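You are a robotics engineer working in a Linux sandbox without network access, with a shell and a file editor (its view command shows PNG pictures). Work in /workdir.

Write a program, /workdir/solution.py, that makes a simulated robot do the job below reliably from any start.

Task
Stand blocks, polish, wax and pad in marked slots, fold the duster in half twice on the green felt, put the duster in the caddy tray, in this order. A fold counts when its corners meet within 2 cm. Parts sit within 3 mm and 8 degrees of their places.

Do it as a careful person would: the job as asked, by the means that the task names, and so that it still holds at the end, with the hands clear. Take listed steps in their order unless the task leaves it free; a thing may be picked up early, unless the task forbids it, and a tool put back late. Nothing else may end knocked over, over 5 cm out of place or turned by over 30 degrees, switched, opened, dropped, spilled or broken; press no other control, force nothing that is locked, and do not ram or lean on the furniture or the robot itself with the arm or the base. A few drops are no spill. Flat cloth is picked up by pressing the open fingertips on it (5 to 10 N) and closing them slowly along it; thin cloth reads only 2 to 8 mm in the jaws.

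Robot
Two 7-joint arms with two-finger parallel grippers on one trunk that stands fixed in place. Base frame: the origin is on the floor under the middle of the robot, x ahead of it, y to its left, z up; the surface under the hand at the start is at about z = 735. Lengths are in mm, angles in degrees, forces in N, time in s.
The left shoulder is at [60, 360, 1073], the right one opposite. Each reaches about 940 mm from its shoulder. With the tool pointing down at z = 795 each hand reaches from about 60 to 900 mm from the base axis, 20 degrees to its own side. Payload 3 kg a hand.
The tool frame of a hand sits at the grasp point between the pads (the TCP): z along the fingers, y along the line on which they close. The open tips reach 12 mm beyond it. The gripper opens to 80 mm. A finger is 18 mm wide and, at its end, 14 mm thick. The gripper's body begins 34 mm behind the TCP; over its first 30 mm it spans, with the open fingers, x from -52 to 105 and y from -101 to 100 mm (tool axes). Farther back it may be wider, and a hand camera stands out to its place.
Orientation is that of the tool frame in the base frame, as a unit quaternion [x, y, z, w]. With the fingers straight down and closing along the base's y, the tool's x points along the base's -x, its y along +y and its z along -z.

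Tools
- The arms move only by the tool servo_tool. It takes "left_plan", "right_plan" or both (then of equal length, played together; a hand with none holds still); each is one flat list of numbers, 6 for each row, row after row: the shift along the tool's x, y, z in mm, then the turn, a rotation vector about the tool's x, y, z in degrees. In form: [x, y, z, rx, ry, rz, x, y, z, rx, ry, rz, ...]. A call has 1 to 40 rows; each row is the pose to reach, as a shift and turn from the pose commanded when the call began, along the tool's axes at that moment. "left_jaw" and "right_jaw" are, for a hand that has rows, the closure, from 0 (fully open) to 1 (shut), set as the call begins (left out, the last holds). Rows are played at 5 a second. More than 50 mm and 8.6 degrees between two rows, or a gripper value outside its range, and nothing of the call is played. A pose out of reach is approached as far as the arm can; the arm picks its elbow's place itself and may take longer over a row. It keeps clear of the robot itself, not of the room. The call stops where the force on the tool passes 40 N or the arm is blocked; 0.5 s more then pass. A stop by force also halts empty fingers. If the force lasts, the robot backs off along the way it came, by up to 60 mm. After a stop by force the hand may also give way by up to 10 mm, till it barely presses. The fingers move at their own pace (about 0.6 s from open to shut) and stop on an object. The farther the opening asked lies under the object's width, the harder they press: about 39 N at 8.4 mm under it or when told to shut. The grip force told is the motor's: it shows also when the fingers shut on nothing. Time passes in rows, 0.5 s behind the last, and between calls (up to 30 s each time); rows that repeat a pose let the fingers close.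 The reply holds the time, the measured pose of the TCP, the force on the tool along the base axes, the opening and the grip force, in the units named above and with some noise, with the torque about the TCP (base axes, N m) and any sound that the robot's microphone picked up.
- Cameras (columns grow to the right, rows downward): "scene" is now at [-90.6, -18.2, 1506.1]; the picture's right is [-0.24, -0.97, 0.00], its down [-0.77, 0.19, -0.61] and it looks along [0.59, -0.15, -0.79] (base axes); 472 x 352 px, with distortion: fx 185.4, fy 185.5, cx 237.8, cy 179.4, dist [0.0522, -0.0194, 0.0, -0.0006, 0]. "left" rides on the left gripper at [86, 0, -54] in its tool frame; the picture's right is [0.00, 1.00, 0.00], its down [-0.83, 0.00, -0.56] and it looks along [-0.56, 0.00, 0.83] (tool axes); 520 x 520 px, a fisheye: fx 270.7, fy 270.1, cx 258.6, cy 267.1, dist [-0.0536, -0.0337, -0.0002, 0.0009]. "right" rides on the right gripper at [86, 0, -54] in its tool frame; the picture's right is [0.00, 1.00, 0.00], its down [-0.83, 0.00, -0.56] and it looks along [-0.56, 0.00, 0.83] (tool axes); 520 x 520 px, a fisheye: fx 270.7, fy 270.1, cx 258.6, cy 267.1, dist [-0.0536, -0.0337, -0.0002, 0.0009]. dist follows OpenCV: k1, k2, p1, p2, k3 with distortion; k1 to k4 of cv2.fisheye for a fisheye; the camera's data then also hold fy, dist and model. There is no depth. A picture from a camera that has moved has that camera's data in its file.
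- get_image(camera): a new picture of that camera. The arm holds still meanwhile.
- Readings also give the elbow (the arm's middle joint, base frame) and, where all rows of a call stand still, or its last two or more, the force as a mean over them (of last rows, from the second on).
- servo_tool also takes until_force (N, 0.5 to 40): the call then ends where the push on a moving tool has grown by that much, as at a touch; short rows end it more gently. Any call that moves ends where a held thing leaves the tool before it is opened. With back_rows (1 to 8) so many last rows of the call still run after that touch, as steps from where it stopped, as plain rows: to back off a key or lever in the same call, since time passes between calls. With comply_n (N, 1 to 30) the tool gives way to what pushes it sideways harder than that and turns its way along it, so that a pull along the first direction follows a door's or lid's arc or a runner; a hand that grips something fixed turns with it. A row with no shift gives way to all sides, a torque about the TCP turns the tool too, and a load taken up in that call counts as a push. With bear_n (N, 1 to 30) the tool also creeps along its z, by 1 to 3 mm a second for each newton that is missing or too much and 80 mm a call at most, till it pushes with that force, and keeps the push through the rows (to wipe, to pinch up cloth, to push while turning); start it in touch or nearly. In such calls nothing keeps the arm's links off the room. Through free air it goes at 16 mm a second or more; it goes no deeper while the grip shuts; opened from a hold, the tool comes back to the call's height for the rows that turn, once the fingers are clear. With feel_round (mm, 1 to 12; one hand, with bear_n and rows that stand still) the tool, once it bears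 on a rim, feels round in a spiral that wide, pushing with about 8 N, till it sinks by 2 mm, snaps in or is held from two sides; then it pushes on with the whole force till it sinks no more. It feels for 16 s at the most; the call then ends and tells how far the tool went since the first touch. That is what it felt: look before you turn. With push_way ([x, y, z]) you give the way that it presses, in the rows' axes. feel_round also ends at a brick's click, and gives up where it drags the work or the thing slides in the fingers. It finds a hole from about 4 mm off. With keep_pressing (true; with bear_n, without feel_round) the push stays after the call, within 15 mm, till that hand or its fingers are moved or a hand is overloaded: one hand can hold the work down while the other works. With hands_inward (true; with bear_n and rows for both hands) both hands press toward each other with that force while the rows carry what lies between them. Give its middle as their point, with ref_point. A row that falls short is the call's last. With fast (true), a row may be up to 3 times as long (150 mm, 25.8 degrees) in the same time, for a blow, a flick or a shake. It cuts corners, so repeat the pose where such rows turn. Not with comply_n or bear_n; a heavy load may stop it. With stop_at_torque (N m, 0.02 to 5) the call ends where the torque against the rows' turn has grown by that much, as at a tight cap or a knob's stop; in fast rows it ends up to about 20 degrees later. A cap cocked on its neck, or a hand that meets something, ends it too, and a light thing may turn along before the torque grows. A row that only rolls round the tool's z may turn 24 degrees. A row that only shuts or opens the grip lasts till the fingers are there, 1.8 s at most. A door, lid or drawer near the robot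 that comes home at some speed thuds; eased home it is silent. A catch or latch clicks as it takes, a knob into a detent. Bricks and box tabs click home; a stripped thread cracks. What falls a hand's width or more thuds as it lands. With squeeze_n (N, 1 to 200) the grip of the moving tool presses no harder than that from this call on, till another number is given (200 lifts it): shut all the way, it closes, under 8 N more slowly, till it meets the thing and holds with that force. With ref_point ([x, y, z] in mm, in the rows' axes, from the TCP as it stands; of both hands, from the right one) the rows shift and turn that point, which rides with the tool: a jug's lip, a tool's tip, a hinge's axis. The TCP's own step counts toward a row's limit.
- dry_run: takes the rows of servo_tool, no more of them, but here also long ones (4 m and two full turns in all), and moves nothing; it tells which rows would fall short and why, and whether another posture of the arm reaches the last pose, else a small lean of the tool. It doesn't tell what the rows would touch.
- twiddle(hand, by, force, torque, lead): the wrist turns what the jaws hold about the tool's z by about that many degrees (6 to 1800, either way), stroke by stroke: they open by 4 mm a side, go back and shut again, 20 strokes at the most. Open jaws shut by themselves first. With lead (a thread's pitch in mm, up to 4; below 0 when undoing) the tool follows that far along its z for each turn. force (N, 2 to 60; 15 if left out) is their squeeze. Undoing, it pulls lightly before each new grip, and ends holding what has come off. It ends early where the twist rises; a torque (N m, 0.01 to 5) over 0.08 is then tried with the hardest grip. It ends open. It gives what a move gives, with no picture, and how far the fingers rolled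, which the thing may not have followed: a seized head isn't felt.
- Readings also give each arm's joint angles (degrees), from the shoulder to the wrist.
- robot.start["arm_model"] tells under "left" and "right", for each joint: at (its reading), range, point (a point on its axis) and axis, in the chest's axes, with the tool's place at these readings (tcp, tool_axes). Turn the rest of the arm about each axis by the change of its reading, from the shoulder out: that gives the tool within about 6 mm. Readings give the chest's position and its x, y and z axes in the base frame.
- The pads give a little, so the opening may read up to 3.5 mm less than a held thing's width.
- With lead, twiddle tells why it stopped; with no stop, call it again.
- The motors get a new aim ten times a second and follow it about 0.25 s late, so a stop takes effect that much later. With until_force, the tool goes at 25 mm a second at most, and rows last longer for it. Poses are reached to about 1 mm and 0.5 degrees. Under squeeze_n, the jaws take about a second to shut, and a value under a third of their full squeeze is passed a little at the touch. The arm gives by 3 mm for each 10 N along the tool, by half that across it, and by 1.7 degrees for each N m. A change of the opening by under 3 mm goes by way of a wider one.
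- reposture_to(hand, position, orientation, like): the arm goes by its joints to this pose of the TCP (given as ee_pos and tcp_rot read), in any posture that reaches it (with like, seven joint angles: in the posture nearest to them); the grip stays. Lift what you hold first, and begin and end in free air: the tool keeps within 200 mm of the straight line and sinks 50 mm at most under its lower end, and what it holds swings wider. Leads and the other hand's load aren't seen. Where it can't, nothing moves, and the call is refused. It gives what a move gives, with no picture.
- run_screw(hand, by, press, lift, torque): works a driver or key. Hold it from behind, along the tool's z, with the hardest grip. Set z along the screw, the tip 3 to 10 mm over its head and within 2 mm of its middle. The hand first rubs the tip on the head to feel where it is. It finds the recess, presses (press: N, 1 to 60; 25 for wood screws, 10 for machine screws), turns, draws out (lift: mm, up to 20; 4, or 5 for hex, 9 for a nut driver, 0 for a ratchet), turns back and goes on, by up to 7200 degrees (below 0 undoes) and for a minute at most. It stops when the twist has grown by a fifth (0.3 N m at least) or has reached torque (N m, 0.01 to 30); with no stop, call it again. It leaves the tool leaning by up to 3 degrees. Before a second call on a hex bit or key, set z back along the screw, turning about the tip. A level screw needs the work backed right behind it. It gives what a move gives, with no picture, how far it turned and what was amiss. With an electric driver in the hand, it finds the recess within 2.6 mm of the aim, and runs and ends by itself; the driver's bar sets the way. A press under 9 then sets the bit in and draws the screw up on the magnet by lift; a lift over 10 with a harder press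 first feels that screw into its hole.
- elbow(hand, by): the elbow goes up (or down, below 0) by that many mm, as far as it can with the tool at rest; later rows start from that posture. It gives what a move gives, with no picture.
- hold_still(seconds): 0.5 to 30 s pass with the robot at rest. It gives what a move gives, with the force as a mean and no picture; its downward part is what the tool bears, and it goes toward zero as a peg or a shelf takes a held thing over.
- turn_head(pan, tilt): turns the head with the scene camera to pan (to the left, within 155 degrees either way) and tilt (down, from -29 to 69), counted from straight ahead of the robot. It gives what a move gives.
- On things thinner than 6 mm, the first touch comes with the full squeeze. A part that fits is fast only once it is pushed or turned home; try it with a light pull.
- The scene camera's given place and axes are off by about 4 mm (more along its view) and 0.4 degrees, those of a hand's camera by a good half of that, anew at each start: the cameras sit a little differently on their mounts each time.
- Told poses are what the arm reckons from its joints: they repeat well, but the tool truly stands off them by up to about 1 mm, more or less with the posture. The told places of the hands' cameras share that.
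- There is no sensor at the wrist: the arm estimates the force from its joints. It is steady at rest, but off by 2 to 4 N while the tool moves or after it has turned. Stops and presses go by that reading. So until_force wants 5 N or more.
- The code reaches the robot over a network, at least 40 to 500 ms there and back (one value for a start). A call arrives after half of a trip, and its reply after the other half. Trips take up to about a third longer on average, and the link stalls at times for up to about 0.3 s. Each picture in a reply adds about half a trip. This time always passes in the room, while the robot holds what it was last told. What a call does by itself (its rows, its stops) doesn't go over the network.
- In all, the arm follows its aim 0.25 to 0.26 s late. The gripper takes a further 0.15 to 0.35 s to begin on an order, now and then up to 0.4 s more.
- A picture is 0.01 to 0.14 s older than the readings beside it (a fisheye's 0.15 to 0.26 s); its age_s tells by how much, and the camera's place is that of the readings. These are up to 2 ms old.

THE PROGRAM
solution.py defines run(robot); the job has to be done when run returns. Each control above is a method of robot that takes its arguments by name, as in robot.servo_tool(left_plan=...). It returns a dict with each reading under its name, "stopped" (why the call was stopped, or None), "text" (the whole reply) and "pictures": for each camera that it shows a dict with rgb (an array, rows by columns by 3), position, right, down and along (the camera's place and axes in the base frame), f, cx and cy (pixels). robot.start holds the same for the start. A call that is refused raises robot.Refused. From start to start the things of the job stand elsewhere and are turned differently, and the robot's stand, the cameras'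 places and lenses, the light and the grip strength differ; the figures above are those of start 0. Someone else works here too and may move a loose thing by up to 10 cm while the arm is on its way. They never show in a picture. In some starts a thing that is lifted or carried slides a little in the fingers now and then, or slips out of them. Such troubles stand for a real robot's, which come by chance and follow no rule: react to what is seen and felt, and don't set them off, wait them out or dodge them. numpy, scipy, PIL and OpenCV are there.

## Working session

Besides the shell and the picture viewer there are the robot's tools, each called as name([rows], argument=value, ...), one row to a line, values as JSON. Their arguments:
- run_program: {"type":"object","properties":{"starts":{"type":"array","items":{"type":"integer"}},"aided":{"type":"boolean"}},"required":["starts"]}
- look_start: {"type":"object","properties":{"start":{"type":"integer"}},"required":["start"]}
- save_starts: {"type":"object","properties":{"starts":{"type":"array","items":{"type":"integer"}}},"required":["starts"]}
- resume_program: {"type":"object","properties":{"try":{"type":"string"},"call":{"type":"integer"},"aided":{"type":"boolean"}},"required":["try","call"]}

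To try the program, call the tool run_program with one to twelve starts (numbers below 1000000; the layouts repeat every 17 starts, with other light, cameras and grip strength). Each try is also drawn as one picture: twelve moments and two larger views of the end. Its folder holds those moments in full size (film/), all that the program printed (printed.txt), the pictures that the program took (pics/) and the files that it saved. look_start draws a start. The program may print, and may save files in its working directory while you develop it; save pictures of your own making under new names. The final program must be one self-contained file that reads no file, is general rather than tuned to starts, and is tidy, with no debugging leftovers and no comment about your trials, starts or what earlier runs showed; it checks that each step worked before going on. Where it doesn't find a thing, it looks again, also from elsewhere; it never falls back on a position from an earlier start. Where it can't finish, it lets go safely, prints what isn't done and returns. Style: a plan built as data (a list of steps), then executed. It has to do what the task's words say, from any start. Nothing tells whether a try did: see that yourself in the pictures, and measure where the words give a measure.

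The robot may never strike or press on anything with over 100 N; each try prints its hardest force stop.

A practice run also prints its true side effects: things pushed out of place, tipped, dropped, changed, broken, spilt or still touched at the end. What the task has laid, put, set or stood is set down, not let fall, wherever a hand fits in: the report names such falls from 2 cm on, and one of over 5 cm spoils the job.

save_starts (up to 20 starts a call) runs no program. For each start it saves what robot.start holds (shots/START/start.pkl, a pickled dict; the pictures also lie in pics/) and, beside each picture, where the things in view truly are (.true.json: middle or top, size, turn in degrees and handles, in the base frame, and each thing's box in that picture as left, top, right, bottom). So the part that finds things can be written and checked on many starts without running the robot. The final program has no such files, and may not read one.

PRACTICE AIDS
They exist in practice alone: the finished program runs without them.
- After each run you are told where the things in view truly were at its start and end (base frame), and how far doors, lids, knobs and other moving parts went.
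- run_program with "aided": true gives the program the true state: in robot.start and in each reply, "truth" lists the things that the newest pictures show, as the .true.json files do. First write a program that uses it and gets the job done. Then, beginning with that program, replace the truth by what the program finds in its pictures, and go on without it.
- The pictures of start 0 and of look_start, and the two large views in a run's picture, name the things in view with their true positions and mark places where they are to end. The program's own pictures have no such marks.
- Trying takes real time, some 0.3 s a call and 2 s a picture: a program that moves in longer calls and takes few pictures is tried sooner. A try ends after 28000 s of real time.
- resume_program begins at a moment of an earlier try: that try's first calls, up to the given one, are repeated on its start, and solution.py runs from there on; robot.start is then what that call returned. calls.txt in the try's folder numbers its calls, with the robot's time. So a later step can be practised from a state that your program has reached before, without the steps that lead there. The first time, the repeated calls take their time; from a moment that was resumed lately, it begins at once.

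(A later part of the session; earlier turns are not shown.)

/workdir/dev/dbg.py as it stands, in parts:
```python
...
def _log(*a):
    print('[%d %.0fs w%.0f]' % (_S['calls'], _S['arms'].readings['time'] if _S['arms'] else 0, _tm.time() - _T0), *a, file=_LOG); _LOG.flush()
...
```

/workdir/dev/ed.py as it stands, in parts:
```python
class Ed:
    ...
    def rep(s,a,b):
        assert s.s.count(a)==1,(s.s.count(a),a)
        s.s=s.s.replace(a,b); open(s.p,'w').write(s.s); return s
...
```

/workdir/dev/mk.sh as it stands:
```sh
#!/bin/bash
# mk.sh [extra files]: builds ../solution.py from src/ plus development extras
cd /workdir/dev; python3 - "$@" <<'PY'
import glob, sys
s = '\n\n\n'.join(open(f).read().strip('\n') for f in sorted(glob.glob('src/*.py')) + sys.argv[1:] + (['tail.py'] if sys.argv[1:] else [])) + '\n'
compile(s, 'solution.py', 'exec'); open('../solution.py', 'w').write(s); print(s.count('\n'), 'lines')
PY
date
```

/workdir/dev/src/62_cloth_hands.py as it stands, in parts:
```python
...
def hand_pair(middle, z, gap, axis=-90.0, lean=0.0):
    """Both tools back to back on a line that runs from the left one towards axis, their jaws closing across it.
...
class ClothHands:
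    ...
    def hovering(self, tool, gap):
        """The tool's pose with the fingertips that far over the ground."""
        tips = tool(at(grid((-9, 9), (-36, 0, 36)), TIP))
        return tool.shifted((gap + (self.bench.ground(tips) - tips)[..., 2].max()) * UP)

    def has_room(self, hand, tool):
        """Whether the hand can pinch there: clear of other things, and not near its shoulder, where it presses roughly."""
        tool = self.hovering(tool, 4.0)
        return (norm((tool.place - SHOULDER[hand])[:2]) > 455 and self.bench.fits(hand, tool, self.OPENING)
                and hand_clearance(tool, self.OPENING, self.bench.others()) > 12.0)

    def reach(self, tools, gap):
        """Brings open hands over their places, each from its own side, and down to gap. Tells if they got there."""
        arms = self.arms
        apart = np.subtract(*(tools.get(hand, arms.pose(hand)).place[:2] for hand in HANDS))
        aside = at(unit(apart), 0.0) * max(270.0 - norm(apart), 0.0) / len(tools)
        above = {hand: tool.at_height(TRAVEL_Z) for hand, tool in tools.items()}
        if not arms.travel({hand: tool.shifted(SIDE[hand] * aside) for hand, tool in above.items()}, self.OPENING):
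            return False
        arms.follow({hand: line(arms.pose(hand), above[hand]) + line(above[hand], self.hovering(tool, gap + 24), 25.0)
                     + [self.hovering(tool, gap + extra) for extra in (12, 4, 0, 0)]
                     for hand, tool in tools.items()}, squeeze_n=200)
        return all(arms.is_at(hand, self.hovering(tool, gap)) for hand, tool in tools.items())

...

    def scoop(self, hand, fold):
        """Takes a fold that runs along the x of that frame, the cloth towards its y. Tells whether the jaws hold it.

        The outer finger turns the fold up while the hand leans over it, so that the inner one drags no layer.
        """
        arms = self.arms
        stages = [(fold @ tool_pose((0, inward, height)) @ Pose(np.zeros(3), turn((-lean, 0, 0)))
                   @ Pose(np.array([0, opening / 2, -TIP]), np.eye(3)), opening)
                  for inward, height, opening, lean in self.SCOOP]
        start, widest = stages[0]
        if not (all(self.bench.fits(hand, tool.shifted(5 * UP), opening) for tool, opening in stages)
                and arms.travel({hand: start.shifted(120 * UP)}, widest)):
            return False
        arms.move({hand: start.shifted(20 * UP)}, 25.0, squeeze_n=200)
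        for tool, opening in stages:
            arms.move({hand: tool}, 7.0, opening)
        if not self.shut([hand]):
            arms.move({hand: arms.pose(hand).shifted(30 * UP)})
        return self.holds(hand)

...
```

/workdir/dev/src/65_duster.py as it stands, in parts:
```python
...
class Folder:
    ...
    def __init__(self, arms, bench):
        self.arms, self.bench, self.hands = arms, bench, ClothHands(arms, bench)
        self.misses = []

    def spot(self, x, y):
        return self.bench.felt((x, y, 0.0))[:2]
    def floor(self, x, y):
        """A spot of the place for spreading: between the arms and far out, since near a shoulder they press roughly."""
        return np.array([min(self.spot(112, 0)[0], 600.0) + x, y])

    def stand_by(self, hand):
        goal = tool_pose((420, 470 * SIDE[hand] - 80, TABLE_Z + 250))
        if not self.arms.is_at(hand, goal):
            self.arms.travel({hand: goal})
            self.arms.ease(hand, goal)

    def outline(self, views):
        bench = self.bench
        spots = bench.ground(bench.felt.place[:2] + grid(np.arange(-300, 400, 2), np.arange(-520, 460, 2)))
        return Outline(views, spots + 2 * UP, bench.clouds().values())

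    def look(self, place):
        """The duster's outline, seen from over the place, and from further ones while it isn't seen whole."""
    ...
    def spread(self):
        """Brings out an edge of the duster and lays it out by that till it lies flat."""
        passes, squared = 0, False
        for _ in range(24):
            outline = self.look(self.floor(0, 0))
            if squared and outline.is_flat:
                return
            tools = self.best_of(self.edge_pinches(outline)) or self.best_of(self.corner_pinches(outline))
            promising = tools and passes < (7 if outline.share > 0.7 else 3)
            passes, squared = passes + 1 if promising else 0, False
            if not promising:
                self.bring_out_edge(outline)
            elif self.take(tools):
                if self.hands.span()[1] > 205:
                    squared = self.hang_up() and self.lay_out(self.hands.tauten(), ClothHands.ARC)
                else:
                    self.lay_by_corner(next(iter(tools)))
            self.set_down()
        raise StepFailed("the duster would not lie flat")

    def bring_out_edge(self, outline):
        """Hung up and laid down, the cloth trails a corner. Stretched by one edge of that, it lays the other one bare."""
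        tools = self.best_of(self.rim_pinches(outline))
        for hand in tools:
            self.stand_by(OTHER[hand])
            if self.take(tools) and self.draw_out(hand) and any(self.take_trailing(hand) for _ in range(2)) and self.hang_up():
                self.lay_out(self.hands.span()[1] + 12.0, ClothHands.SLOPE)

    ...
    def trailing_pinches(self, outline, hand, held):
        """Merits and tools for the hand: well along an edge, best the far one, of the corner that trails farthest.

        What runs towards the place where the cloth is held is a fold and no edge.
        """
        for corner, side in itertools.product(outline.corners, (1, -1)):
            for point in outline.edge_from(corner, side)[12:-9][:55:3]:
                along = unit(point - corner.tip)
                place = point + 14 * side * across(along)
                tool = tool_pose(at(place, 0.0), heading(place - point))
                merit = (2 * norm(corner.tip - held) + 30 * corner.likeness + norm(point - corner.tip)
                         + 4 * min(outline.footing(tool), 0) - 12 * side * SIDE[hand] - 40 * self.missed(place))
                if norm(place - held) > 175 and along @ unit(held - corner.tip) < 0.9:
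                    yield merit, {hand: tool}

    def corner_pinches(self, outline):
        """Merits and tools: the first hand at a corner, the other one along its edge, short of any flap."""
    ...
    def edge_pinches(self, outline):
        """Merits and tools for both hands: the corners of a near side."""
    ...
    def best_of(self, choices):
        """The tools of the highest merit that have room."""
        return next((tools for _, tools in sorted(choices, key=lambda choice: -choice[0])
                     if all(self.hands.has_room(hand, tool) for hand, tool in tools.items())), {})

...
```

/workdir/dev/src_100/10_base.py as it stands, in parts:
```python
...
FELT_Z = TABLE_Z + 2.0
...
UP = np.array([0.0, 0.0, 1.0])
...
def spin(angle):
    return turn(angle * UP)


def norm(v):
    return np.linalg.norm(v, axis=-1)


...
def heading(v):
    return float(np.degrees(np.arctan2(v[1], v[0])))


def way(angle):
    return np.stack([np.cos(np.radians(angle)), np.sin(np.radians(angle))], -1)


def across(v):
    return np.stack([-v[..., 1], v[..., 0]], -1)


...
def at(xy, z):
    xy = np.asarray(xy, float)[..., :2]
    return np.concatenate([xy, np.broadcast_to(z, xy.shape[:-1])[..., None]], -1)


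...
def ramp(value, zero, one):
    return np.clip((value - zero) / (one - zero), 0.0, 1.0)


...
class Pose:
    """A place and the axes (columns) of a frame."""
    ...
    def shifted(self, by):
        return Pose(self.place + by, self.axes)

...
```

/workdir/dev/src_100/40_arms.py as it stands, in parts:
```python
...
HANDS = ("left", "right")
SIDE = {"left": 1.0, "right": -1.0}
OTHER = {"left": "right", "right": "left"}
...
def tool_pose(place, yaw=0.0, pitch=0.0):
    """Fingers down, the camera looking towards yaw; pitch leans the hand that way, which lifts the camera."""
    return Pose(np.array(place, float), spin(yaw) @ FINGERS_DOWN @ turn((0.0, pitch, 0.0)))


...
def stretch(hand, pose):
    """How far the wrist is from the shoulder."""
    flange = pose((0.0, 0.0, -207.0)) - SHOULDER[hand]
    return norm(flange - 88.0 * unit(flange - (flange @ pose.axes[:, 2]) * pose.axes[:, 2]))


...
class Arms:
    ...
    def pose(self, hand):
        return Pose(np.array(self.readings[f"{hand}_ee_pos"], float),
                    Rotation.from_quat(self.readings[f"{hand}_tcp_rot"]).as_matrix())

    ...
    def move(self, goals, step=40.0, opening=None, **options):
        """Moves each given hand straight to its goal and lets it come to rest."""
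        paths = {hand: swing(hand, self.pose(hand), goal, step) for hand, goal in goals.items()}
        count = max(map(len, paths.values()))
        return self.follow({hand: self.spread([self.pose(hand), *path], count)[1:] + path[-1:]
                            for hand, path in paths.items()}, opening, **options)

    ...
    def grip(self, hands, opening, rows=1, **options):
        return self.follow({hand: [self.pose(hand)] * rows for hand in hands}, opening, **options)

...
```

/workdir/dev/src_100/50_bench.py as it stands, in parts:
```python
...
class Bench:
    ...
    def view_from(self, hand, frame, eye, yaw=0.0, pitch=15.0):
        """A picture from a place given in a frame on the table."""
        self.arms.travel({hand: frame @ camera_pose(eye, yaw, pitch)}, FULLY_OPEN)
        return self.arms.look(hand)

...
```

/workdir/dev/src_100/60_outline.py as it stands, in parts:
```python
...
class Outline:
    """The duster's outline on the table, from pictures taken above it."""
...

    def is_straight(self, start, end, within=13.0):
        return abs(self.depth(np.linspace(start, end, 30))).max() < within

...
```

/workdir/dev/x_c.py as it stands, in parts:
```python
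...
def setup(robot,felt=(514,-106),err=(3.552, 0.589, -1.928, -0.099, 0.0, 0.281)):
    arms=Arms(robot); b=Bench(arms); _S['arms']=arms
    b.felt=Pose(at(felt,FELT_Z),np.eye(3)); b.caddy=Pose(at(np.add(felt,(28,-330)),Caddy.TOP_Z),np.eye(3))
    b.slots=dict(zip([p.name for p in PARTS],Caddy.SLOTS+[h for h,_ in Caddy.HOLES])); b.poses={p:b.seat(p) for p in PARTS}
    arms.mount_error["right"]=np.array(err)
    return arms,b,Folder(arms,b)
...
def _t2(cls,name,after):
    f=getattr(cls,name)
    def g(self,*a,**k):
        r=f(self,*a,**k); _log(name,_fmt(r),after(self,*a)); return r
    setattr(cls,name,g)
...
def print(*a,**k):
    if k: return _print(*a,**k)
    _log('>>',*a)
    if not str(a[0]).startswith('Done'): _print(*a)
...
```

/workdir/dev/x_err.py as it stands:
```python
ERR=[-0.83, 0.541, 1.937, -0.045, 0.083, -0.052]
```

```bash
cd /workdir/dev; python3 - <<'E'
from ed import Ed
Ed('src/60_outline.py').rep('''    def is_straight(self''','''    def cut_across(self, corner):
        """The two points of the rim that lie 4 mm behind that corner's outermost one."""
        rim = self.rim[norm(self.rim - corner.tip).argsort()[:60]]
        end = rim[rim @ corner.inward < (rim @ corner.inward).min() + 4.0]
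        return end[(end @ across(corner.inward)).argsort()[[0, -1]]]

    def is_straight(self''')
Ed('src/62_cloth_hands.py').rep('def reach(self, tools, gap):','def reach(self, tools, gap, opening=OPENING):').rep('for hand, tool in above.items()}, self.OPENING):','for hand, tool in above.items()}, opening):').rep('''    def scoop(self''','''    def bend_back(self, hand, tip, inward):
        """Strokes a curled tip flat and pinches it up a little, which bends it the other way."""
        start, end = (tool_pose(at(tip + distance * inward, 0.0), heading(inward) - 90 * SIDE[hand]) for distance in (70, 22))
        if self.has_room(hand, end) and self.reach({hand: start}, 4.0, 30.0):
            stopped = self.arms.move({hand: self.hovering(end, 4.0)}, 6.0)
            for width, rows in ((None, 5), (24, 1), (18, 1)):
                stopped = stopped or self.arms.grip([hand], width, rows, bear_n=5.0)
            self.arms.move({hand: self.arms.pose(hand).shifted(30 * UP)}, 10.0)

    def scoop(self''')
Ed('src/65_duster.py').rep('''            if squared and outline.is_flat:
                return
            tools = self.best_of(self.edge_pinches(outline)) or self.best_of(self.corner_pinches(outline))
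''','''            tools = self.best_of(self.edge_pinches(outline))
            for hand, tool in reversed(tools.items()):
                self.uncurl(hand, min(outline.corners, key=lambda corner: norm(corner.tip - tool.place[:2])))
            if squared and outline.is_flat:
                return
            tools = tools or self.best_of(self.corner_pinches(outline))
''').rep('''    def bring_out_edge(self''','''    def uncurl(self, hand, corner):
        """Looks at a corner from low outside, where a curled tip shows as a blunt one, and bends such a tip back."""
        self.stand_by(OTHER[hand])
        frame = Pose(at(corner.tip, FELT_Z), spin(heading(corner.inward)))
        for _ in range(2):
            close_up = self.outline([self.bench.view_from(hand, frame, (-120, 0, 190), pitch=0.0)])
            ends = close_up.cut_across(corner) if close_up.share > 0.02 else np.zeros((2, 2))
            width = norm(ends[1] - ends[0])
            if not 24 < width < 70:
                return
            self.hands.bend_back(hand, ends.mean(0) - 0.6 * width * corner.inward, corner.inward)

    def bring_out_edge(self''')
E
python3 t20.py 100 86:254 87:215,291 88:187 89:205 90:206 91:208,218,272 92:220 93:189,301 94:190 95:194
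```

```text
b63 y105 | b122 y40 | b133 y126 | b67 y105 | b35 y90 | b18 y89 | b133 y32 | b59 y127 | b55 y124 | b88 y115 | b119 y28 | b33 y50 | b101 y101 | b95 y116 | 
```

View /tmp/m.png

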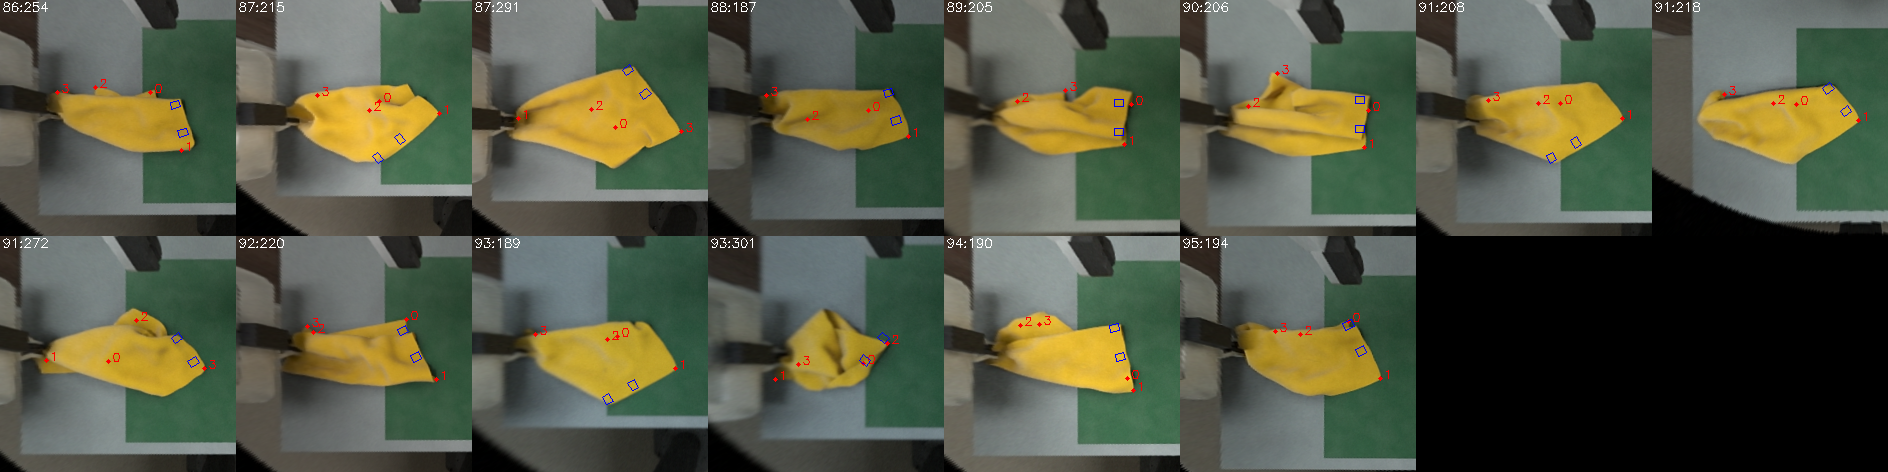

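```bash
cd /workdir/dev; python3 - <<'E'
from ed import Ed
Ed('src/65_duster.py').rep('- 12 * side * SIDE[hand]','- 35 * side * SIDE[hand]').rep('''        self.misses = []
''','''        self.misses = []
        self.rounds = iter(range(22))  # of spreading, for the whole job
''').rep('for _ in range(24):','for _ in self.rounds:')
from lib import *
for fx in (464,514,564):
  for fy in (-56,-106,-156):
    print(fx,fy,[[int(stretch(h,t)) for h,t in hand_pair(np.array([fx+225-d,fy+15]),z,281,lean=15*ramp(d,120,0)).items()] for d,z in ((0,922),(69,872),(127,838),(182,756),(300,756))])
E
cat >> x_c.py <<'E'
_t2(ClothHands,'bend_back',lambda s,h,t,*a:(h,t.round()))
_cut=Outline.cut_across
def _cut2(s,c):
    e=_cut(s,c); _log('cut',e.mean(0).round(),norm(e[1]-e[0]).round()); return e
Outline.cut_across=_cut2
_S['limit']=380
E
grep -n "def spread" -A28 src/65_duster.py; ./mk.sh dbg.py x_c.py; python3 mock.py 1 | tail -12 | cut -c1-200; cat sm.py | head -40
```

```text
464 -56 [[546, 517], [509, 478], [478, 445], [443, 408], [349, 306]]
464 -106 [[568, 505], [532, 464], [503, 431], [469, 392], [380, 287]]
464 -156 [[593, 496], [559, 455], [530, 421], [498, 382], [414, 273]]
514 -56 [[592, 565], [554, 526], [523, 492], [485, 453], [387, 348]]
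514 -106 [[613, 554], [576, 513], [546, 479], [510, 439], [416, 331]]
514 -156 [[636, 545], [601, 504], [571, 470], [537, 429], [448, 318]]
564 -56 [[639, 614], [600, 574], [568, 540], [529, 499], [428, 392]]
564 -106 [[658, 603], [621, 562], [590, 528], [552, 486], [455, 376]]
564 -156 [[680, 595], [644, 554], [614, 519], [577, 477], [484, 365]]
49:    def spread(self):
50-        """Brings out an edge of the duster and lays it out by that till it lies flat."""
51-        passes, squared = 0, False
52-        for _ in self.rounds:
53-            outline = self.look(self.floor(0, 0))
54-            tools = self.best_of(self.edge_pinches(outline))
55-            for hand, tool in reversed(tools.items()):
56-                self.uncurl(hand, min(outline.corners, key=lambda corner: norm(corner.tip - tool.place[:2])))
57-            if squared and outline.is_flat:
58-                return
59-            tools = tools or self.best_of(self.corner_pinches(outline))
60-            promising = tools and passes < (7 if outline.share > 0.7 else 3)
61-            passes, squared = passes + 1 if promising else 0, False
62-            if not promising:
63-                self.bring_out_edge(outline)
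64-            elif self.take(tools):
65-                if self.hands.span()[1] > 205:
66-                    squared = self.hang_up() and self.lay_out(self.hands.tauten(), ClothHands.ARC)
67-                else:
68-                    self.lay_by_corner(next(iter(tools)))
69-            self.set_down()
70-        raise StepFailed("the duster would not lie flat")
71-
72-    def uncurl(self, hand, corner):
73-        """Looks at a corner from low outside, where a curled tip shows as a blunt one, and bends such a tip back."""
74-        self.stand_by(OTHER[hand])
75-        frame = Pose(at(corner.tip, FELT_Z), spin(heading(corner.inward)))
76-        for _ in range(2):
77-            close_up = self.outline([self.bench.view_from(hand, frame, (-120, 0, 190), pitch=0.0)])
2429 lines
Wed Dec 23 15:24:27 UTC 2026
ok spread the duster on the felt
ok fold the duster in half
failed fold the duster in half again the corners of the second fold do not meet
failed put the duster in the tray the duster has come unfolded
#!/usr/bin/env python3
"""sm.py RUN: short summary of each start"""
import sys,glob,re
for d in sorted(glob.glob('/workdir/runs/%s_*'%sys.argv[1]),key=lambda d:int(d.split('start')[1])):
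    L=open(d+'/log.txt').read().split('\n'); out=[]; last=''; sides=''; cloth=False
    for l in L:
        m=re.match(r'\[(\d+) (\d+)s w(\d+)\] (.*)',l)
        if not m: continue
        n,t,w,x=m.groups()
        if x.startswith('look'): cloth=True; last=' '.join(re.findall(r'\d\d:(\d+)',x))
        if 'sides' in x: sides=re.sub(r'[. ]+',' ',x.split('sides')[1].split(']')[0].strip(' ['))
        if x.startswith('shut'): out.append('j'+'/'.join(re.findall(r'\(([\d.]+), [\d.]+\)',x)))
        if x.startswith('smooth_out'): out.append('CORNER')
        if x.startswith('bring_out'): out.append('ACROSS')
        if x.startswith('tauten'): out.append('t%d'%float(x.split()[1]))
        if x.startswith('carry_along'): out.append('~' if 'True' in x else '~FAIL')
        if x.startswith('lay False'): out.append('LAYFAIL')
        if 'stop:' in x and 'touch' not in x:
            out.append(('slip' if 'LEFT' in x else 'meet' if 'would meet' in x else 'reach' if 'out of reach' in x else 'FORCE' if 'force' in x else 'stop')+'@'+n)
        if x.startswith('>> Done'):
            k=x.split()
            if 'fold' in x or 'tray' in x: out.append('%s@%s<%s|%s>'%('F2' if 'again' in x else 'F1' if 'fold' in x else 'TRAY',n,last,sides))
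            elif 'pad' in x: out.append('PARTS@%s(%ss)'%(n,t))
            elif 'spread' in x: out.append('FLAT@'+n)
        elif x.startswith('>>'): out.append('!@%s %s<%s|%s>'%(n,x[3:].split(':')[-1][:50],last,sides))
        if 'Traceback' in x: out.append('CRASH@'+n)
    print(d.split('/')[-1],'%ss w%s:'%(t,w),' '.join(out))
```

```bash
cd /workdir/dev; cat > x_e.py <<'E'
def run(robot):
    arms,b,f=setup(robot,(514,-106),ERR); hands=f.hands
    o=f.look(f.floor(0,0))
    for h,c in zip(HANDS,o.near_edge):
        f.uncurl(h,c); hands.bend_back(h,c.tip+(130,50),c.inward)
E
./mk.sh dbg.py x_c.py x_err.py x_e.py; python3 mock3.py 1 | grep -v "look\|sides" | tail; ./mk.sh dbg.py x_c.py
```

```text
2439 lines
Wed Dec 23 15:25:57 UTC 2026
0] bend_back None ('left', array([503., 153.]))
[19 330s w0] cut [ 376. -187.] 10.0
[21 331s w0] reach True [array([1.1, 1.2, 0.2])]
[26 331s w0] bend_back None ('right', array([ 502., -139.]))

2429 lines
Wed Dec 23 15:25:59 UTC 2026
```

run_program(starts=[96,97,98,99,100,101,102,103,104,105], aided=true)

```text
start 96: the program ran to its end; ended at 722 s after 352 calls; force stops 0; side effects: none; picture: runs/104_start96/film.png
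truly, at the start (base frame, mm): purple sanding block middle [378.0, 11.0, 767.0], turned 9.0 degrees; red sanding block middle [509.0, 240.0, 765.0], turned -142.0 degrees; orange sanding block middle [416.0, 279.0, 765.0], turned 173.0 degrees; green sanding block middle [484.0, 55.0, 767.0], turned 94.0 degrees; blue sanding block middle [489.0, 173.0, 765.0], turned -102.0 degrees; polish bottle middle [570.0, 246.0, 782.0], turned -79.0 degrees; wax tin middle [401.0, 190.0, 762.0], turned 154.0 degrees; buffing pad middle [311.0, 203.0, 773.0], turned -74.0 degrees; duster middle [684.0, 224.0, 752.0], its own corners [[620.0, 305.0, 736.0], [704.0, 322.0, 746.0], [693.0, 132.0, 736.0], [584.0, 206.0, 736.0]], 26% lying open; green felt top [464.0, -56.0, 737.0], turned 90.0 degrees; caddy tray top [576.0, -386.0, 741.0], turned -90.0 degrees; door lever middle [872.0, 512.0, 1021.0], turned to -0.0 degrees (shut 0.0, open 40.0); finishing caddy middle [492.0, -386.0, 752.0], turned -90.0 degrees
truly, at the end (base frame, mm): purple sanding block middle [342.0, -292.0, 773.0], turned -90.0 degrees; red sanding block middle [342.0, -339.0, 773.0], turned 90.0 degrees; orange sanding block middle [343.0, -386.0, 773.0], turned 91.0 degrees; green sanding block middle [342.0, -433.0, 773.0], turned 90.0 degrees; blue sanding block middle [343.0, -479.0, 773.0], turned 90.0 degrees; polish bottle middle [421.0, -308.0, 790.0], turned -79.0 degrees; wax tin middle [421.0, -386.0, 770.0], turned 133.0 degrees; buffing pad middle [421.0, -464.0, 781.0], turned -75.0 degrees; duster middle [666.0, 9.0, 745.0], its own corners [[676.0, 2.0, 736.0], [685.0, 20.0, 737.0], [624.0, -123.0, 741.0], [530.0, -64.0, 738.0]], 33% lying open; green felt top [464.0, -56.0,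 737.0], turned 90.0 degrees; caddy tray top [576.0, -386.0, 741.0], turned -90.0 degrees
truly, parts that move: door lever turns from 0 (shut) to 40 (open) degrees: -0 at the start, -0 to -0 on the way, -0 at the end
Failed to fold the duster in half again: the corners of the second fold do not meet.
CRASH TimeoutError('cloth time limit') (2391, '_guard')

start 97: the program ran to its end; ended at 854 s after 439 calls; force stops 0; side effects: none; picture: runs/104_start97/film.png
truly, at the start (base frame, mm): purple sanding block middle [583.0, -57.0, 767.0], turned 124.0 degrees; red sanding block middle [527.0, 90.0, 765.0], turned 53.0 degrees; orange sanding block middle [281.0, 64.0, 765.0], turned -139.0 degrees; green sanding block middle [306.0, -72.0, 767.0], turned -172.0 degrees; blue sanding block middle [435.0, 172.0, 765.0], turned -121.0 degrees; polish bottle middle [527.0, -121.0, 784.0], turned -158.0 degrees; wax tin middle [399.0, 98.0, 762.0], turned -66.0 degrees; buffing pad middle [349.0, -4.0, 775.0], turned -73.0 degrees; duster middle [718.0, 95.0, 751.0], its own corners [[634.0, 149.0, 744.0], [710.0, 194.0, 738.0], [763.0, 4.0, 736.0], [652.0, 46.0, 737.0]], 28% lying open; green felt top [464.0, -156.0, 737.0], turned 90.0 degrees; caddy tray top [576.0, -486.0, 741.0], turned -90.0 degrees; finishing caddy middle [492.0, -486.0, 752.0], turned -90.0 degrees
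truly, at the end (base frame, mm): purple sanding block middle [342.0, -392.0, 773.0], turned 90.0 degrees; red sanding block middle [342.0, -439.0, 773.0], turned 90.0 degrees; orange sanding block middle [342.0, -486.0, 773.0], turned 90.0 degrees; green sanding block middle [342.0, -533.0, 773.0], turned 90.0 degrees; polish bottle middle [421.0, -408.0, 790.0], turned -158.0 degrees; wax tin middle [421.0, -486.0, 770.0], turned -65.0 degrees; buffing pad middle [421.0, -564.0, 781.0], turned -71.0 degrees; duster middle [445.0, -125.0, 741.0], its own corners [[513.0, -48.0, 742.0], [514.0, -60.0, 740.0], [511.0, -57.0, 738.0], [495.0, -52.0, 740.0]], 25% lying open; green felt top [464.0, -156.0, 737.0], turned 90.0 degrees; caddy tray top [576.0, -486.0, 741.0], turned -90.0 degrees
Failed to put the duster in the tray: the duster has come unfolded.
CRASH TimeoutError('cloth time limit') (2391, '_guard')

start 98: the program ran to its end; ended at 752 s after 391 calls; force stops 0; side effects: none; picture: runs/104_start98/film.png
truly, at the start (base frame, mm): purple sanding block middle [643.0, 34.0, 767.0], turned -102.0 degrees; red sanding block middle [432.0, 234.0, 765.0], turned 16.0 degrees; orange sanding block middle [505.0, -8.0, 767.0], turned 131.0 degrees; green sanding block middle [376.0, 179.0, 765.0], turned 156.0 degrees; blue sanding block middle [562.0, -18.0, 767.0], turned -174.0 degrees; polish bottle middle [537.0, 286.0, 782.0], turned -90.0 degrees; wax tin middle [603.0, 224.0, 762.0], turned -98.0 degrees; buffing pad middle [509.0, 216.0, 773.0], turned -117.0 degrees; duster middle [732.0, 153.0, 752.0], its own corners [[671.0, 233.0, 740.0], [758.0, 247.0, 742.0], [738.0, 58.0, 736.0], [642.0, 115.0, 738.0]], 26%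 lying open; green felt top [514.0, -56.0, 737.0], turned 90.0 degrees; caddy tray top [626.0, -386.0, 741.0], turned -90.0 degrees; finishing caddy middle [542.0, -386.0, 752.0], turned -90.0 degrees
truly, at the end (base frame, mm): purple sanding block middle [391.0, -292.0, 773.0], turned -90.0 degrees; red sanding block middle [392.0, -339.0, 773.0], turned -90.0 degrees; orange sanding block middle [392.0, -386.0, 773.0], turned 90.0 degrees; green sanding block middle [393.0, -433.0, 773.0], turned 90.0 degrees; blue sanding block middle [392.0, -479.0, 773.0], turned 90.0 degrees; polish bottle middle [471.0, -308.0, 790.0], turned -90.0 degrees; wax tin middle [471.0, -386.0, 770.0], turned -100.0 degrees; buffing pad middle [471.0, -463.0, 781.0], turned -117.0 degrees; duster middle [498.0, -8.0, 745.0], its own corners [[478.0, 148.0, 736.0], [359.0, 20.0, 738.0], [588.0, 47.0, 740.0], [474.0, -101.0, 737.0]], 42% lying open; green felt top [514.0, -56.0, 737.0], turned 90.0 degrees; caddy tray top [626.0, -386.0, 741.0], turned -90.0 degrees
CRASH TimeoutError('cloth time limit') (2391, '_guard')

start 99: the program ran to its end; ended at 652 s after 322 calls; force stops 0; side effects: none; picture: runs/104_start99/film.png
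truly, at the start (base frame, mm): purple sanding block middle [503.0, 173.0, 765.0], turned -61.0 degrees; red sanding block middle [382.0, 49.0, 767.0], turned 145.0 degrees; orange sanding block middle [433.0, 207.0, 765.0], turned -174.0 degrees; green sanding block middle [370.0, 201.0, 765.0], turned 33.0 degrees; blue sanding block middle [587.0, 28.0, 767.0], turned -39.0 degrees; polish bottle middle [508.0, 249.0, 782.0], turned -77.0 degrees; wax tin middle [596.0, 176.0, 762.0], turned 25.0 degrees; buffing pad middle [383.0, 130.0, 773.0], turned 20.0 degrees; duster middle [742.0, 107.0, 752.0], its own corners [[686.0, 206.0, 736.0], [779.0, 202.0, 737.0], [726.0, 40.0, 736.0], [668.0, 76.0, 738.0]], 25% lying open; green felt top [514.0, -106.0, 737.0], turned 90.0 degrees; caddy tray top [626.0, -436.0, 741.0], turned -90.0 degrees; finishing caddy middle [542.0, -436.0, 752.0], turned -90.0 degrees; door lever middle [922.0, 462.0, 1021.0], turned to -0.0 degrees (shut 0.0, open 40.0)
truly, at the end (base frame, mm): purple sanding block middle [391.0, -343.0, 773.0], turned -90.0 degrees; red sanding block middle [391.0, -389.0, 773.0], turned 90.0 degrees; orange sanding block middle [392.0, -435.0, 773.0], turned 90.0 degrees; green sanding block middle [392.0, -483.0, 773.0], turned -90.0 degrees; blue sanding block middle [393.0, -530.0, 773.0], turned -90.0 degrees; polish bottle middle [471.0, -357.0, 790.0], turned -78.0 degrees; wax tin middle [471.0, -436.0, 770.0], turned 25.0 degrees; buffing pad middle [472.0, -515.0, 781.0], turned 20.0 degrees; duster middle [622.0, -439.0, 744.0], its own corners [[680.0, -360.0, 744.0], [676.0, -362.0, 743.0], [688.0, -364.0, 742.0], [686.0, -364.0, 742.0]], 26% lying open; green felt top [514.0,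 -106.0, 737.0], turned 90.0 degrees; caddy tray top [626.0, -436.0, 741.0], turned -90.0 degrees; finishing caddy middle [542.0, -436.0, 752.0], turned -90.0 degrees; blue work t-shirt middle [479.0, -848.0, 785.0], its own corners (two of the hem, then the upper outer ends) [[436.0, -947.0, 741.0], [455.0, -915.0, 740.0], [519.0, -945.0, 769.0], [505.0, -945.0, 743.0]], the middle of its top edge [501.0, -790.0, 818.0], 12% lying open; washing basket middle [485.0, -845.0, 777.0], turned -180.0 degrees
truly, parts that move: door lever turns from 0 (shut) to 40 (open) degrees: -0 at the start, -0 to -0 on the way, -0 at the end

start 100: the program ran to its end; ended at 630 s after 322 calls; force stops 0; side effects: none; picture: runs/104_start100/film.png
truly, at the start (base frame, mm): purple sanding block middle [332.0, 257.0, 765.0], turned -117.0 degrees; red sanding block middle [375.0, -39.0, 767.0], turned -124.0 degrees; orange sanding block middle [533.0, -18.0, 767.0], turned -100.0 degrees; green sanding block middle [494.0, 190.0, 765.0], turned -89.0 degrees; blue sanding block middle [345.0, 77.0, 767.0], turned 34.0 degrees; polish bottle middle [406.0, 214.0, 782.0], turned -173.0 degrees; wax tin middle [484.0, 256.0, 762.0], turned 17.0 degrees; buffing pad middle [524.0, 139.0, 774.0], turned 85.0 degrees; duster middle [692.0, 169.0, 750.0], its own corners [[606.0, 228.0, 736.0], [686.0, 266.0, 745.0], [724.0, 94.0, 736.0], [624.0, 100.0, 738.0]], 26% lying open; green felt top [464.0, -56.0, 737.0], turned 90.0 degrees; caddy tray top [576.0, -386.0, 741.0], turned -90.0 degrees; finishing caddy middle [492.0, -386.0, 752.0], turned -90.0 degrees
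truly, at the end (base frame, mm): purple sanding block middle [342.0, -291.0, 773.0], turned -90.0 degrees; red sanding block middle [342.0, -339.0, 773.0], turned -90.0 degrees; orange sanding block middle [343.0, -386.0, 773.0], turned -90.0 degrees; green sanding block middle [342.0, -433.0, 773.0], turned 90.0 degrees; blue sanding block middle [342.0, -479.0, 773.0], turned -90.0 degrees; polish bottle middle [421.0, -308.0, 790.0], turned -172.0 degrees; wax tin middle [421.0, -386.0, 770.0], turned 17.0 degrees; buffing pad middle [421.0, -465.0, 781.0], turned 86.0 degrees; duster middle [574.0, -389.0, 744.0], its own corners [[637.0, -318.0, 747.0], [635.0, -316.0, 747.0], [636.0, -315.0, 746.0], [637.0, -317.0, 745.0]], 26% lying open; green felt top [464.0, -56.0, 737.0], turned 90.0 degrees; caddy tray top [576.0, -386.0, 741.0], turned -90.0 degrees; finishing caddy middle [492.0, -386.0, 752.0], turned -90.0 degrees; blue work t-shirt middle [429.0, -798.0, 785.0], its own corners (two of the hem, then the upper outer ends) [[386.0, -897.0, 741.0], [405.0, -865.0, 740.0], [469.0, -895.0, 769.0], [455.0, -895.0, 743.0]], the middle of its top edge [451.0, -740.0, 818.0], 12% lying open; washing basket middle [435.0, -795.0, 777.0], turned -180.0 degrees

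start 101: the program ran to its end; ended at 849 s after 440 calls; force stops 0; side effects: none; picture: runs/104_start101/film.png
truly, at the start (base frame, mm): purple sanding block middle [543.0, 188.0, 765.0], turned -133.0 degrees; red sanding block middle [479.0, 225.0, 765.0], turned 26.0 degrees; orange sanding block middle [540.0, 264.0, 765.0], turned 124.0 degrees; green sanding block middle [402.0, 210.0, 765.0], turned 124.0 degrees; blue sanding block middle [736.0, 34.0, 767.0], turned -165.0 degrees; polish bottle middle [397.0, 295.0, 782.0], turned 162.0 degrees; wax tin middle [606.0, 271.0, 762.0], turned -95.0 degrees; buffing pad middle [468.0, 30.0, 775.0], turned -79.0 degrees; duster middle [809.0, 203.0, 751.0], its own corners [[741.0, 284.0, 736.0], [826.0, 294.0, 739.0], [827.0, 119.0, 736.0], [710.0, 168.0, 737.0]], 27% lying open; green felt top [564.0, -56.0, 737.0], turned 90.0 degrees; caddy tray top [676.0, -386.0, 741.0], turned -90.0 degrees; finishing caddy middle [592.0, -386.0, 752.0], turned -90.0 degrees; door lever middle [972.0, 511.0, 1021.0], turned to -0.0 degrees (shut 0.0, open 40.0)
truly, at the end (base frame, mm): purple sanding block middle [441.0, -291.0, 773.0], turned -90.0 degrees; red sanding block middle [442.0, -340.0, 773.0], turned -90.0 degrees; orange sanding block middle [442.0, -386.0, 773.0], turned 90.0 degrees; green sanding block middle [442.0, -433.0, 773.0], turned 90.0 degrees; blue sanding block middle [443.0, -480.0, 773.0], turned 90.0 degrees; polish bottle middle [521.0, -309.0, 790.0], turned 162.0 degrees; wax tin middle [522.0, -386.0, 770.0], turned -106.0 degrees; buffing pad middle [521.0, -465.0, 781.0], turned -79.0 degrees; duster middle [679.0, -391.0, 744.0], its own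 corners [[744.0, -316.0, 746.0], [745.0, -322.0, 745.0], [751.0, -324.0, 742.0], [743.0, -320.0, 748.0]], 26% lying open; green felt top [564.0, -56.0, 737.0], turned 90.0 degrees; caddy tray top [676.0, -386.0, 741.0], turned -90.0 degrees; finishing caddy middle [592.0, -386.0, 752.0], turned -90.0 degrees; blue work t-shirt middle [529.0, -799.0, 785.0], its own corners (two of the hem, then the upper outer ends) [[486.0, -897.0, 741.0], [505.0, -865.0, 740.0], [569.0, -895.0, 769.0], [554.0, -895.0, 743.0]], the middle of its top edge [551.0, -740.0, 818.0], 12% lying open; washing basket middle [535.0, -795.0, 777.0], turned 180.0 degrees
truly, parts that move: door lever turns from 0 (shut) to 40 (open) degrees: -0 at the start, -0 to -0 on the way, -0 at the end

start 102: the program ran to its end; ended at 839 s after 413 calls; force stops 0; side effects: none; picture: runs/104_start102/film.png
truly, at the start (base frame, mm): purple sanding block middle [532.0, -40.0, 767.0], turned 147.0 degrees; red sanding block middle [501.0, 110.0, 765.0], turned -5.0 degrees; orange sanding block middle [480.0, -145.0, 767.0], turned -20.0 degrees; green sanding block middle [601.0, 94.0, 765.0], turned -21.0 degrees; blue sanding block middle [357.0, 90.0, 765.0], turned 53.0 degrees; polish bottle middle [425.0, 128.0, 782.0], turned 83.0 degrees; wax tin middle [379.0, -54.0, 764.0], turned 166.0 degrees; buffing pad middle [454.0, 64.0, 773.0], turned -90.0 degrees; duster middle [707.0, 128.0, 750.0], its own corners [[655.0, 195.0, 736.0], [723.0, 233.0, 741.0], [724.0, 43.0, 736.0], [643.0, 49.0, 736.0]], 29% lying open; green felt top [514.0, -156.0, 737.0], turned 90.0 degrees; caddy tray top [626.0, -486.0, 741.0], turned -90.0 degrees; finishing caddy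 middle [542.0, -486.0, 752.0], turned -90.0 degrees; door lever middle [922.0, 412.0, 1021.0], turned to -0.0 degrees (shut 0.0, open 40.0)
truly, at the end (base frame, mm): purple sanding block middle [392.0, -392.0, 773.0], turned 90.0 degrees; red sanding block middle [392.0, -439.0, 773.0], turned -90.0 degrees; orange sanding block middle [392.0, -486.0, 773.0], turned -89.0 degrees; green sanding block middle [392.0, -532.0, 773.0], turned -90.0 degrees; polish bottle middle [470.0, -408.0, 790.0], turned 84.0 degrees; wax tin middle [471.0, -487.0, 770.0], turned 166.0 degrees; duster middle [691.0, 15.0, 742.0], its own corners [[738.0, -144.0, 739.0], [554.0, -110.0, 738.0], [654.0, 165.0, 736.0], [723.0, 117.0, 738.0]], 58% lying open; green felt top [514.0, -156.0, 737.0], turned 90.0 degrees; caddy tray top [626.0, -485.0, 741.0], turned -90.0 degrees
truly, parts that move: door lever turns from 0 (shut) to 40 (open) degrees: -0 at the start, -0 to -0 on the way, -0 at the end
CRASH TimeoutError('cloth time limit') (2391, '_guard')

start 103: the program ran to its end; ended at 673 s after 334 calls; force stops 0; side effects: none; picture: runs/104_start103/film.png
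truly, at the start (base frame, mm): purple sanding block middle [453.0, 259.0, 765.0], turned 79.0 degrees; red sanding block middle [464.0, 142.0, 765.0], turned 8.0 degrees; orange sanding block middle [413.0, -77.0, 767.0], turned -95.0 degrees; green sanding block middle [396.0, 45.0, 767.0], turned -146.0 degrees; blue sanding block middle [422.0, -21.0, 767.0], turned 113.0 degrees; polish bottle middle [375.0, 228.0, 782.0], turned 15.0 degrees; wax tin middle [539.0, 147.0, 762.0], turned 169.0 degrees; buffing pad middle [395.0, 139.0, 773.0], turned -69.0 degrees; duster middle [753.0, 128.0, 753.0], its own corners [[717.0, 229.0, 738.0], [801.0, 218.0, 747.0], [753.0, 29.0, 736.0], [654.0, 111.0, 736.0]], 25% lying open; green felt top [514.0, -106.0, 737.0], turned 90.0 degrees; caddy tray top [626.0, -436.0, 741.0], turned -90.0 degrees; finishing caddy middle [542.0, -436.0, 752.0], turned -90.0 degrees
truly, at the end (base frame, mm): purple sanding block middle [392.0, -341.0, 773.0], turned 90.0 degrees; red sanding block middle [392.0, -389.0, 773.0], turned -90.0 degrees; orange sanding block middle [392.0, -435.0, 773.0], turned -90.0 degrees; green sanding block middle [392.0, -483.0, 773.0], turned 90.0 degrees; blue sanding block middle [392.0, -530.0, 773.0], turned 90.0 degrees; polish bottle middle [471.0, -358.0, 790.0], turned 14.0 degrees; wax tin middle [471.0, -436.0, 770.0], turned 170.0 degrees; buffing pad middle [472.0, -514.0, 781.0], turned -69.0 degrees; duster middle [627.0, -437.0, 744.0], its own corners [[690.0, -361.0, 748.0], [688.0, -365.0, 745.0], [697.0, -366.0, 743.0], [696.0, -366.0, 742.0]], 26% lying open; green felt top [514.0, -106.0, 737.0], turned 90.0 degrees; caddy tray top [626.0, -436.0, 741.0], turned -90.0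 degrees; finishing caddy middle [542.0, -436.0, 752.0], turned -90.0 degrees; blue work t-shirt middle [479.0, -848.0, 785.0], its own corners (two of the hem, then the upper outer ends) [[436.0, -947.0, 741.0], [455.0, -915.0, 740.0], [519.0, -945.0, 769.0], [505.0, -945.0, 743.0]], the middle of its top edge [501.0, -790.0, 818.0], 12% lying open; washing basket middle [485.0, -845.0, 777.0], turned -180.0 degrees

start 104: the program ran to its end; ended at 780 s after 366 calls; force stops 0; side effects: none; picture: runs/104_start104/film.png
truly, at the start (base frame, mm): purple sanding block middle [501.0, -39.0, 767.0], turned -116.0 degrees; red sanding block middle [495.0, 107.0, 765.0], turned 143.0 degrees; orange sanding block middle [694.0, -54.0, 767.0], turned -133.0 degrees; green sanding block middle [432.0, 131.0, 765.0], turned -3.0 degrees; blue sanding block middle [377.0, 137.0, 765.0], turned -162.0 degrees; polish bottle middle [534.0, 186.0, 782.0], turned -176.0 degrees; wax tin middle [466.0, 273.0, 762.0], turned -158.0 degrees; buffing pad middle [555.0, 27.0, 775.0], turned -104.0 degrees; duster middle [803.0, 161.0, 752.0], its own corners [[732.0, 242.0, 736.0], [822.0, 263.0, 744.0], [817.0, 66.0, 736.0], [710.0, 168.0, 741.0]], 28% lying open; green felt top [564.0, -106.0, 737.0], turned 90.0 degrees; caddy tray top [676.0, -436.0, 741.0], turned -90.0 degrees; finishing caddy middle [592.0, -436.0, 752.0], turned -90.0 degrees
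truly, at the end (base frame, mm): purple sanding block middle [442.0, -341.0, 773.0], turned -90.0 degrees; red sanding block middle [442.0, -389.0, 773.0], turned 90.0 degrees; orange sanding block middle [443.0, -436.0, 773.0], turned -89.0 degrees; green sanding block middle [442.0, -482.0, 773.0], turned -90.0 degrees; blue sanding block middle [443.0, -530.0, 773.0], turned -90.0 degrees; polish bottle middle [521.0, -357.0, 790.0], turned -176.0 degrees; wax tin middle [521.0, -436.0, 770.0], turned -157.0 degrees; buffing pad middle [522.0, -514.0, 781.0], turned -103.0 degrees; duster middle [572.0, 32.0, 741.0], its own corners [[503.0, 192.0, 737.0], [732.0, 36.0, 747.0], [622.0, -161.0, 738.0], [407.0, -10.0, 746.0]], 76% lying open; green felt top [564.0, -106.0, 737.0], turned 90.0 degrees; caddy tray top [676.0, -436.0, 741.0], turned -90.0 degrees
CRASH TimeoutError('cloth time limit') (2391, '_guard')

start 105: the program ran to its end; ended at 716 s after 355 calls; force stops 0; side effects: none; picture: runs/104_start105/film.png
truly, at the start (base frame, mm): purple sanding block middle [643.0, -58.0, 767.0], turned 175.0 degrees; red sanding block middle [353.0, 168.0, 765.0], turned 54.0 degrees; orange sanding block middle [430.0, 109.0, 765.0], turned 38.0 degrees; green sanding block middle [441.0, 188.0, 765.0], turned -105.0 degrees; blue sanding block middle [364.0, 78.0, 765.0], turned 165.0 degrees; polish bottle middle [544.0, 196.0, 782.0], turned 39.0 degrees; wax tin middle [499.0, 101.0, 762.0], turned 86.0 degrees; buffing pad middle [536.0, -92.0, 775.0], turned 122.0 degrees; duster middle [754.0, 56.0, 752.0], its own corners [[688.0, 139.0, 739.0], [772.0, 150.0, 736.0], [756.0, -31.0, 736.0], [670.0, 10.0, 738.0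]], 26% lying open; green felt top [514.0, -156.0, 737.0], turned 90.0 degrees; caddy tray top [626.0, -486.0, 741.0], turned -90.0 degrees; finishing caddy middle [542.0, -486.0, 752.0], turned -90.0 degrees
truly, at the end (base frame, mm): purple sanding block middle [393.0, -392.0, 773.0], turned 90.0 degrees; red sanding block middle [392.0, -438.0, 773.0], turned 90.0 degrees; orange sanding block middle [392.0, -485.0, 773.0], turned 91.0 degrees; green sanding block middle [392.0, -532.0, 773.0], turned -90.0 degrees; blue sanding block middle [392.0, -580.0, 773.0], turned 90.0 degrees; polish bottle middle [472.0, -408.0, 790.0], turned 38.0 degrees; wax tin middle [471.0, -486.0, 770.0], turned 87.0 degrees; buffing pad middle [472.0, -565.0, 781.0], turned 123.0 degrees; duster middle [628.0, -487.0, 744.0], its own corners [[693.0, -416.0, 752.0], [690.0, -419.0, 751.0], [701.0, -418.0, 742.0], [700.0, -419.0, 745.0]], 25% lying open; green felt top [514.0, -156.0, 737.0], turned 90.0 degrees; caddy tray top [626.0, -486.0, 741.0], turned -90.0 degrees; finishing caddy middle [542.0, -486.0, 752.0], turned -90.0 degrees; blue work t-shirt middle [479.0, -898.0, 785.0], its own corners (two of the hem, then the upper outer ends) [[436.0, -997.0, 741.0], [455.0, -965.0, 740.0], [519.0, -995.0, 769.0], [505.0, -995.0, 743.0]], the middle of its top edge [501.0, -840.0, 818.0], 12% lying open; washing basket middle [485.0, -895.0, 777.0], turned -180.0 degrees
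```

```bash
cd /workdir/dev; ./sm.py 104
```

```text
104_start96 722s w1379: PARTS@171(326s) j2.8 j0.0 j1.8 ACROSS j2.0/1.8 t248 FLAT@261 j2.0/1.8 F1@285<2 290 291 290 291 9|275 133 304 148 > j2.4 ~ !@312  the corners of the second fold do not meet.<7 31 37 30 36 9|152 148 136 150 > j2.4 j1.8 ACROSS CRASH@352 !@352 CRASH TimeoutError('cloth time limit') (2391, '_gu<20 135 155 160 176 111|141 100 233 230 >
104_start97 853s w1704: PARTS@155(283s) j2.2 j11.2 j2.9 ACROSS j2.2 j2.2 ACROSS j0.0 j0.0 j1.8 j2.2 ACROSS j2.2/2.2 t231 j1.8/2.2 t229 FLAT@385 j1.8/2.2 F1@409<3 297 294 279 275 22|275 133 302 131 > j2.9 ~ F2@433<12 10 4 18 20 16|139 150 159 148 > !@437  the duster has come unfolded.<12 10 4 18 20 16|143 151 158 147 > CRASH@439 !@439 CRASH TimeoutError('cloth time limit') (2391, '_gu<12 10 4 18 20 16|142 154 160 149 >
104_start98 752s w1294: PARTS@214(363s) j2.4 meet@238 meet@240 meet@244 meet@246 ACROSS j2.2 j2.0 ACROSS meet@292 meet@302 meet@312 j2.0 j2.0 ACROSS meet@359 j1.8/2.2 CORNER CRASH@391 !@391 CRASH TimeoutError('cloth time limit') (2391, '_gu<174 149 230 249 166 186|188 125 242 203 >
104_start99 650s w1254: PARTS@170(339s) j2.0 j1.7 ACROSS j2.0/2.0 t250 FLAT@246 j2.0/2.0 F1@270<6 296 293 295 292 1|275 134 299 148 > j2.0 ~ F2@296<4 10 12 11 12 2|149 152 142 150 > j2.4 ~ TRAY@321<4 9 12 7 10 2|149 152 151 149 >
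104_start100 628s w1183: PARTS@156(297s) j2.6 j1.7 ACROSS j2.0/1.9 t248 FLAT@246 j2.0/2.0 F1@270<5 292 295 290 293 5|275 135 304 150 > j2.6 ~ F2@296<7 8 2 1 6 7|150 150 153 137 > j2.7 ~ TRAY@321<2 3 1 2 3 2|150 153 147 145 >
104_start101 846s w1555: slip@26 slip@181 PARTS@248(444s) slip@263 j2.6 j1.9 ACROSS slip@300 j1.9 j1.9 ACROSS j1.9/1.9 t246 FLAT@364 j1.9/1.9 F1@388<294 300 12 7 288 294|273 137 303 146 > j2.2 ~ F2@414<8 16 10 7 3 13|147 152 152 141 > j2.9 ~ TRAY@439<6 11 7 4 4 10|146 153 153 148 >
104_start102 838s w1512: PARTS@207(380s) j0.0 j2.1 j1.8 ACROSS j2.1/1.8 t248 j1.8/1.8 t248 j1.8/1.8 t245 j1.8/1.8 CORNER j2.7/6.6 j3.0 t239 CRASH@413 !@413 CRASH TimeoutError('cloth time limit') (2391, '_gu<187 320 292 261 283 84|291 221 299 139 >
104_start103 670s w1293: PARTS@172(336s) j9.5 slip@194 j3.1 j2.0 ACROSS j2.0/1.9 t240 FLAT@258 j2.0/2.0 F1@282<9 299 290 297 288 2|276 131 296 147 > j5.3 ~ F2@308<5 9 10 12 11 3|151 150 149 143 > j2.7 ~ TRAY@333<5 9 9 9 8 1|150 152 150 151 >
104_start104 780s w1344: PARTS@194(360s) j2.1 j2.1 ACROSS j2.1 j2.1 ACROSS j1.9/2.1 CORNER meet@301 meet@311 meet@322 meet@332 j1.9/1.9 meet@351 CORNER CRASH@366 !@366 CRASH TimeoutError('cloth time limit') (2391, '_gu<277 372 225 223 328 262|242 265 234 290 >
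104_start105 713s w1382: PARTS@154(299s) j2.9 j1.9 ACROSS slip@226 j1.4/1.9 t253 j1.9/1.9 t245 FLAT@279 j1.9/1.9 F1@303<4 296 292 291 287 5|274 131 294 150 > j2.6 ~ F2@329<7 16 16 13 13 3|150 149 144 152 > j5.0 ~ TRAY@354<4 12 14 10 11 3|148 145 149 149 >
```

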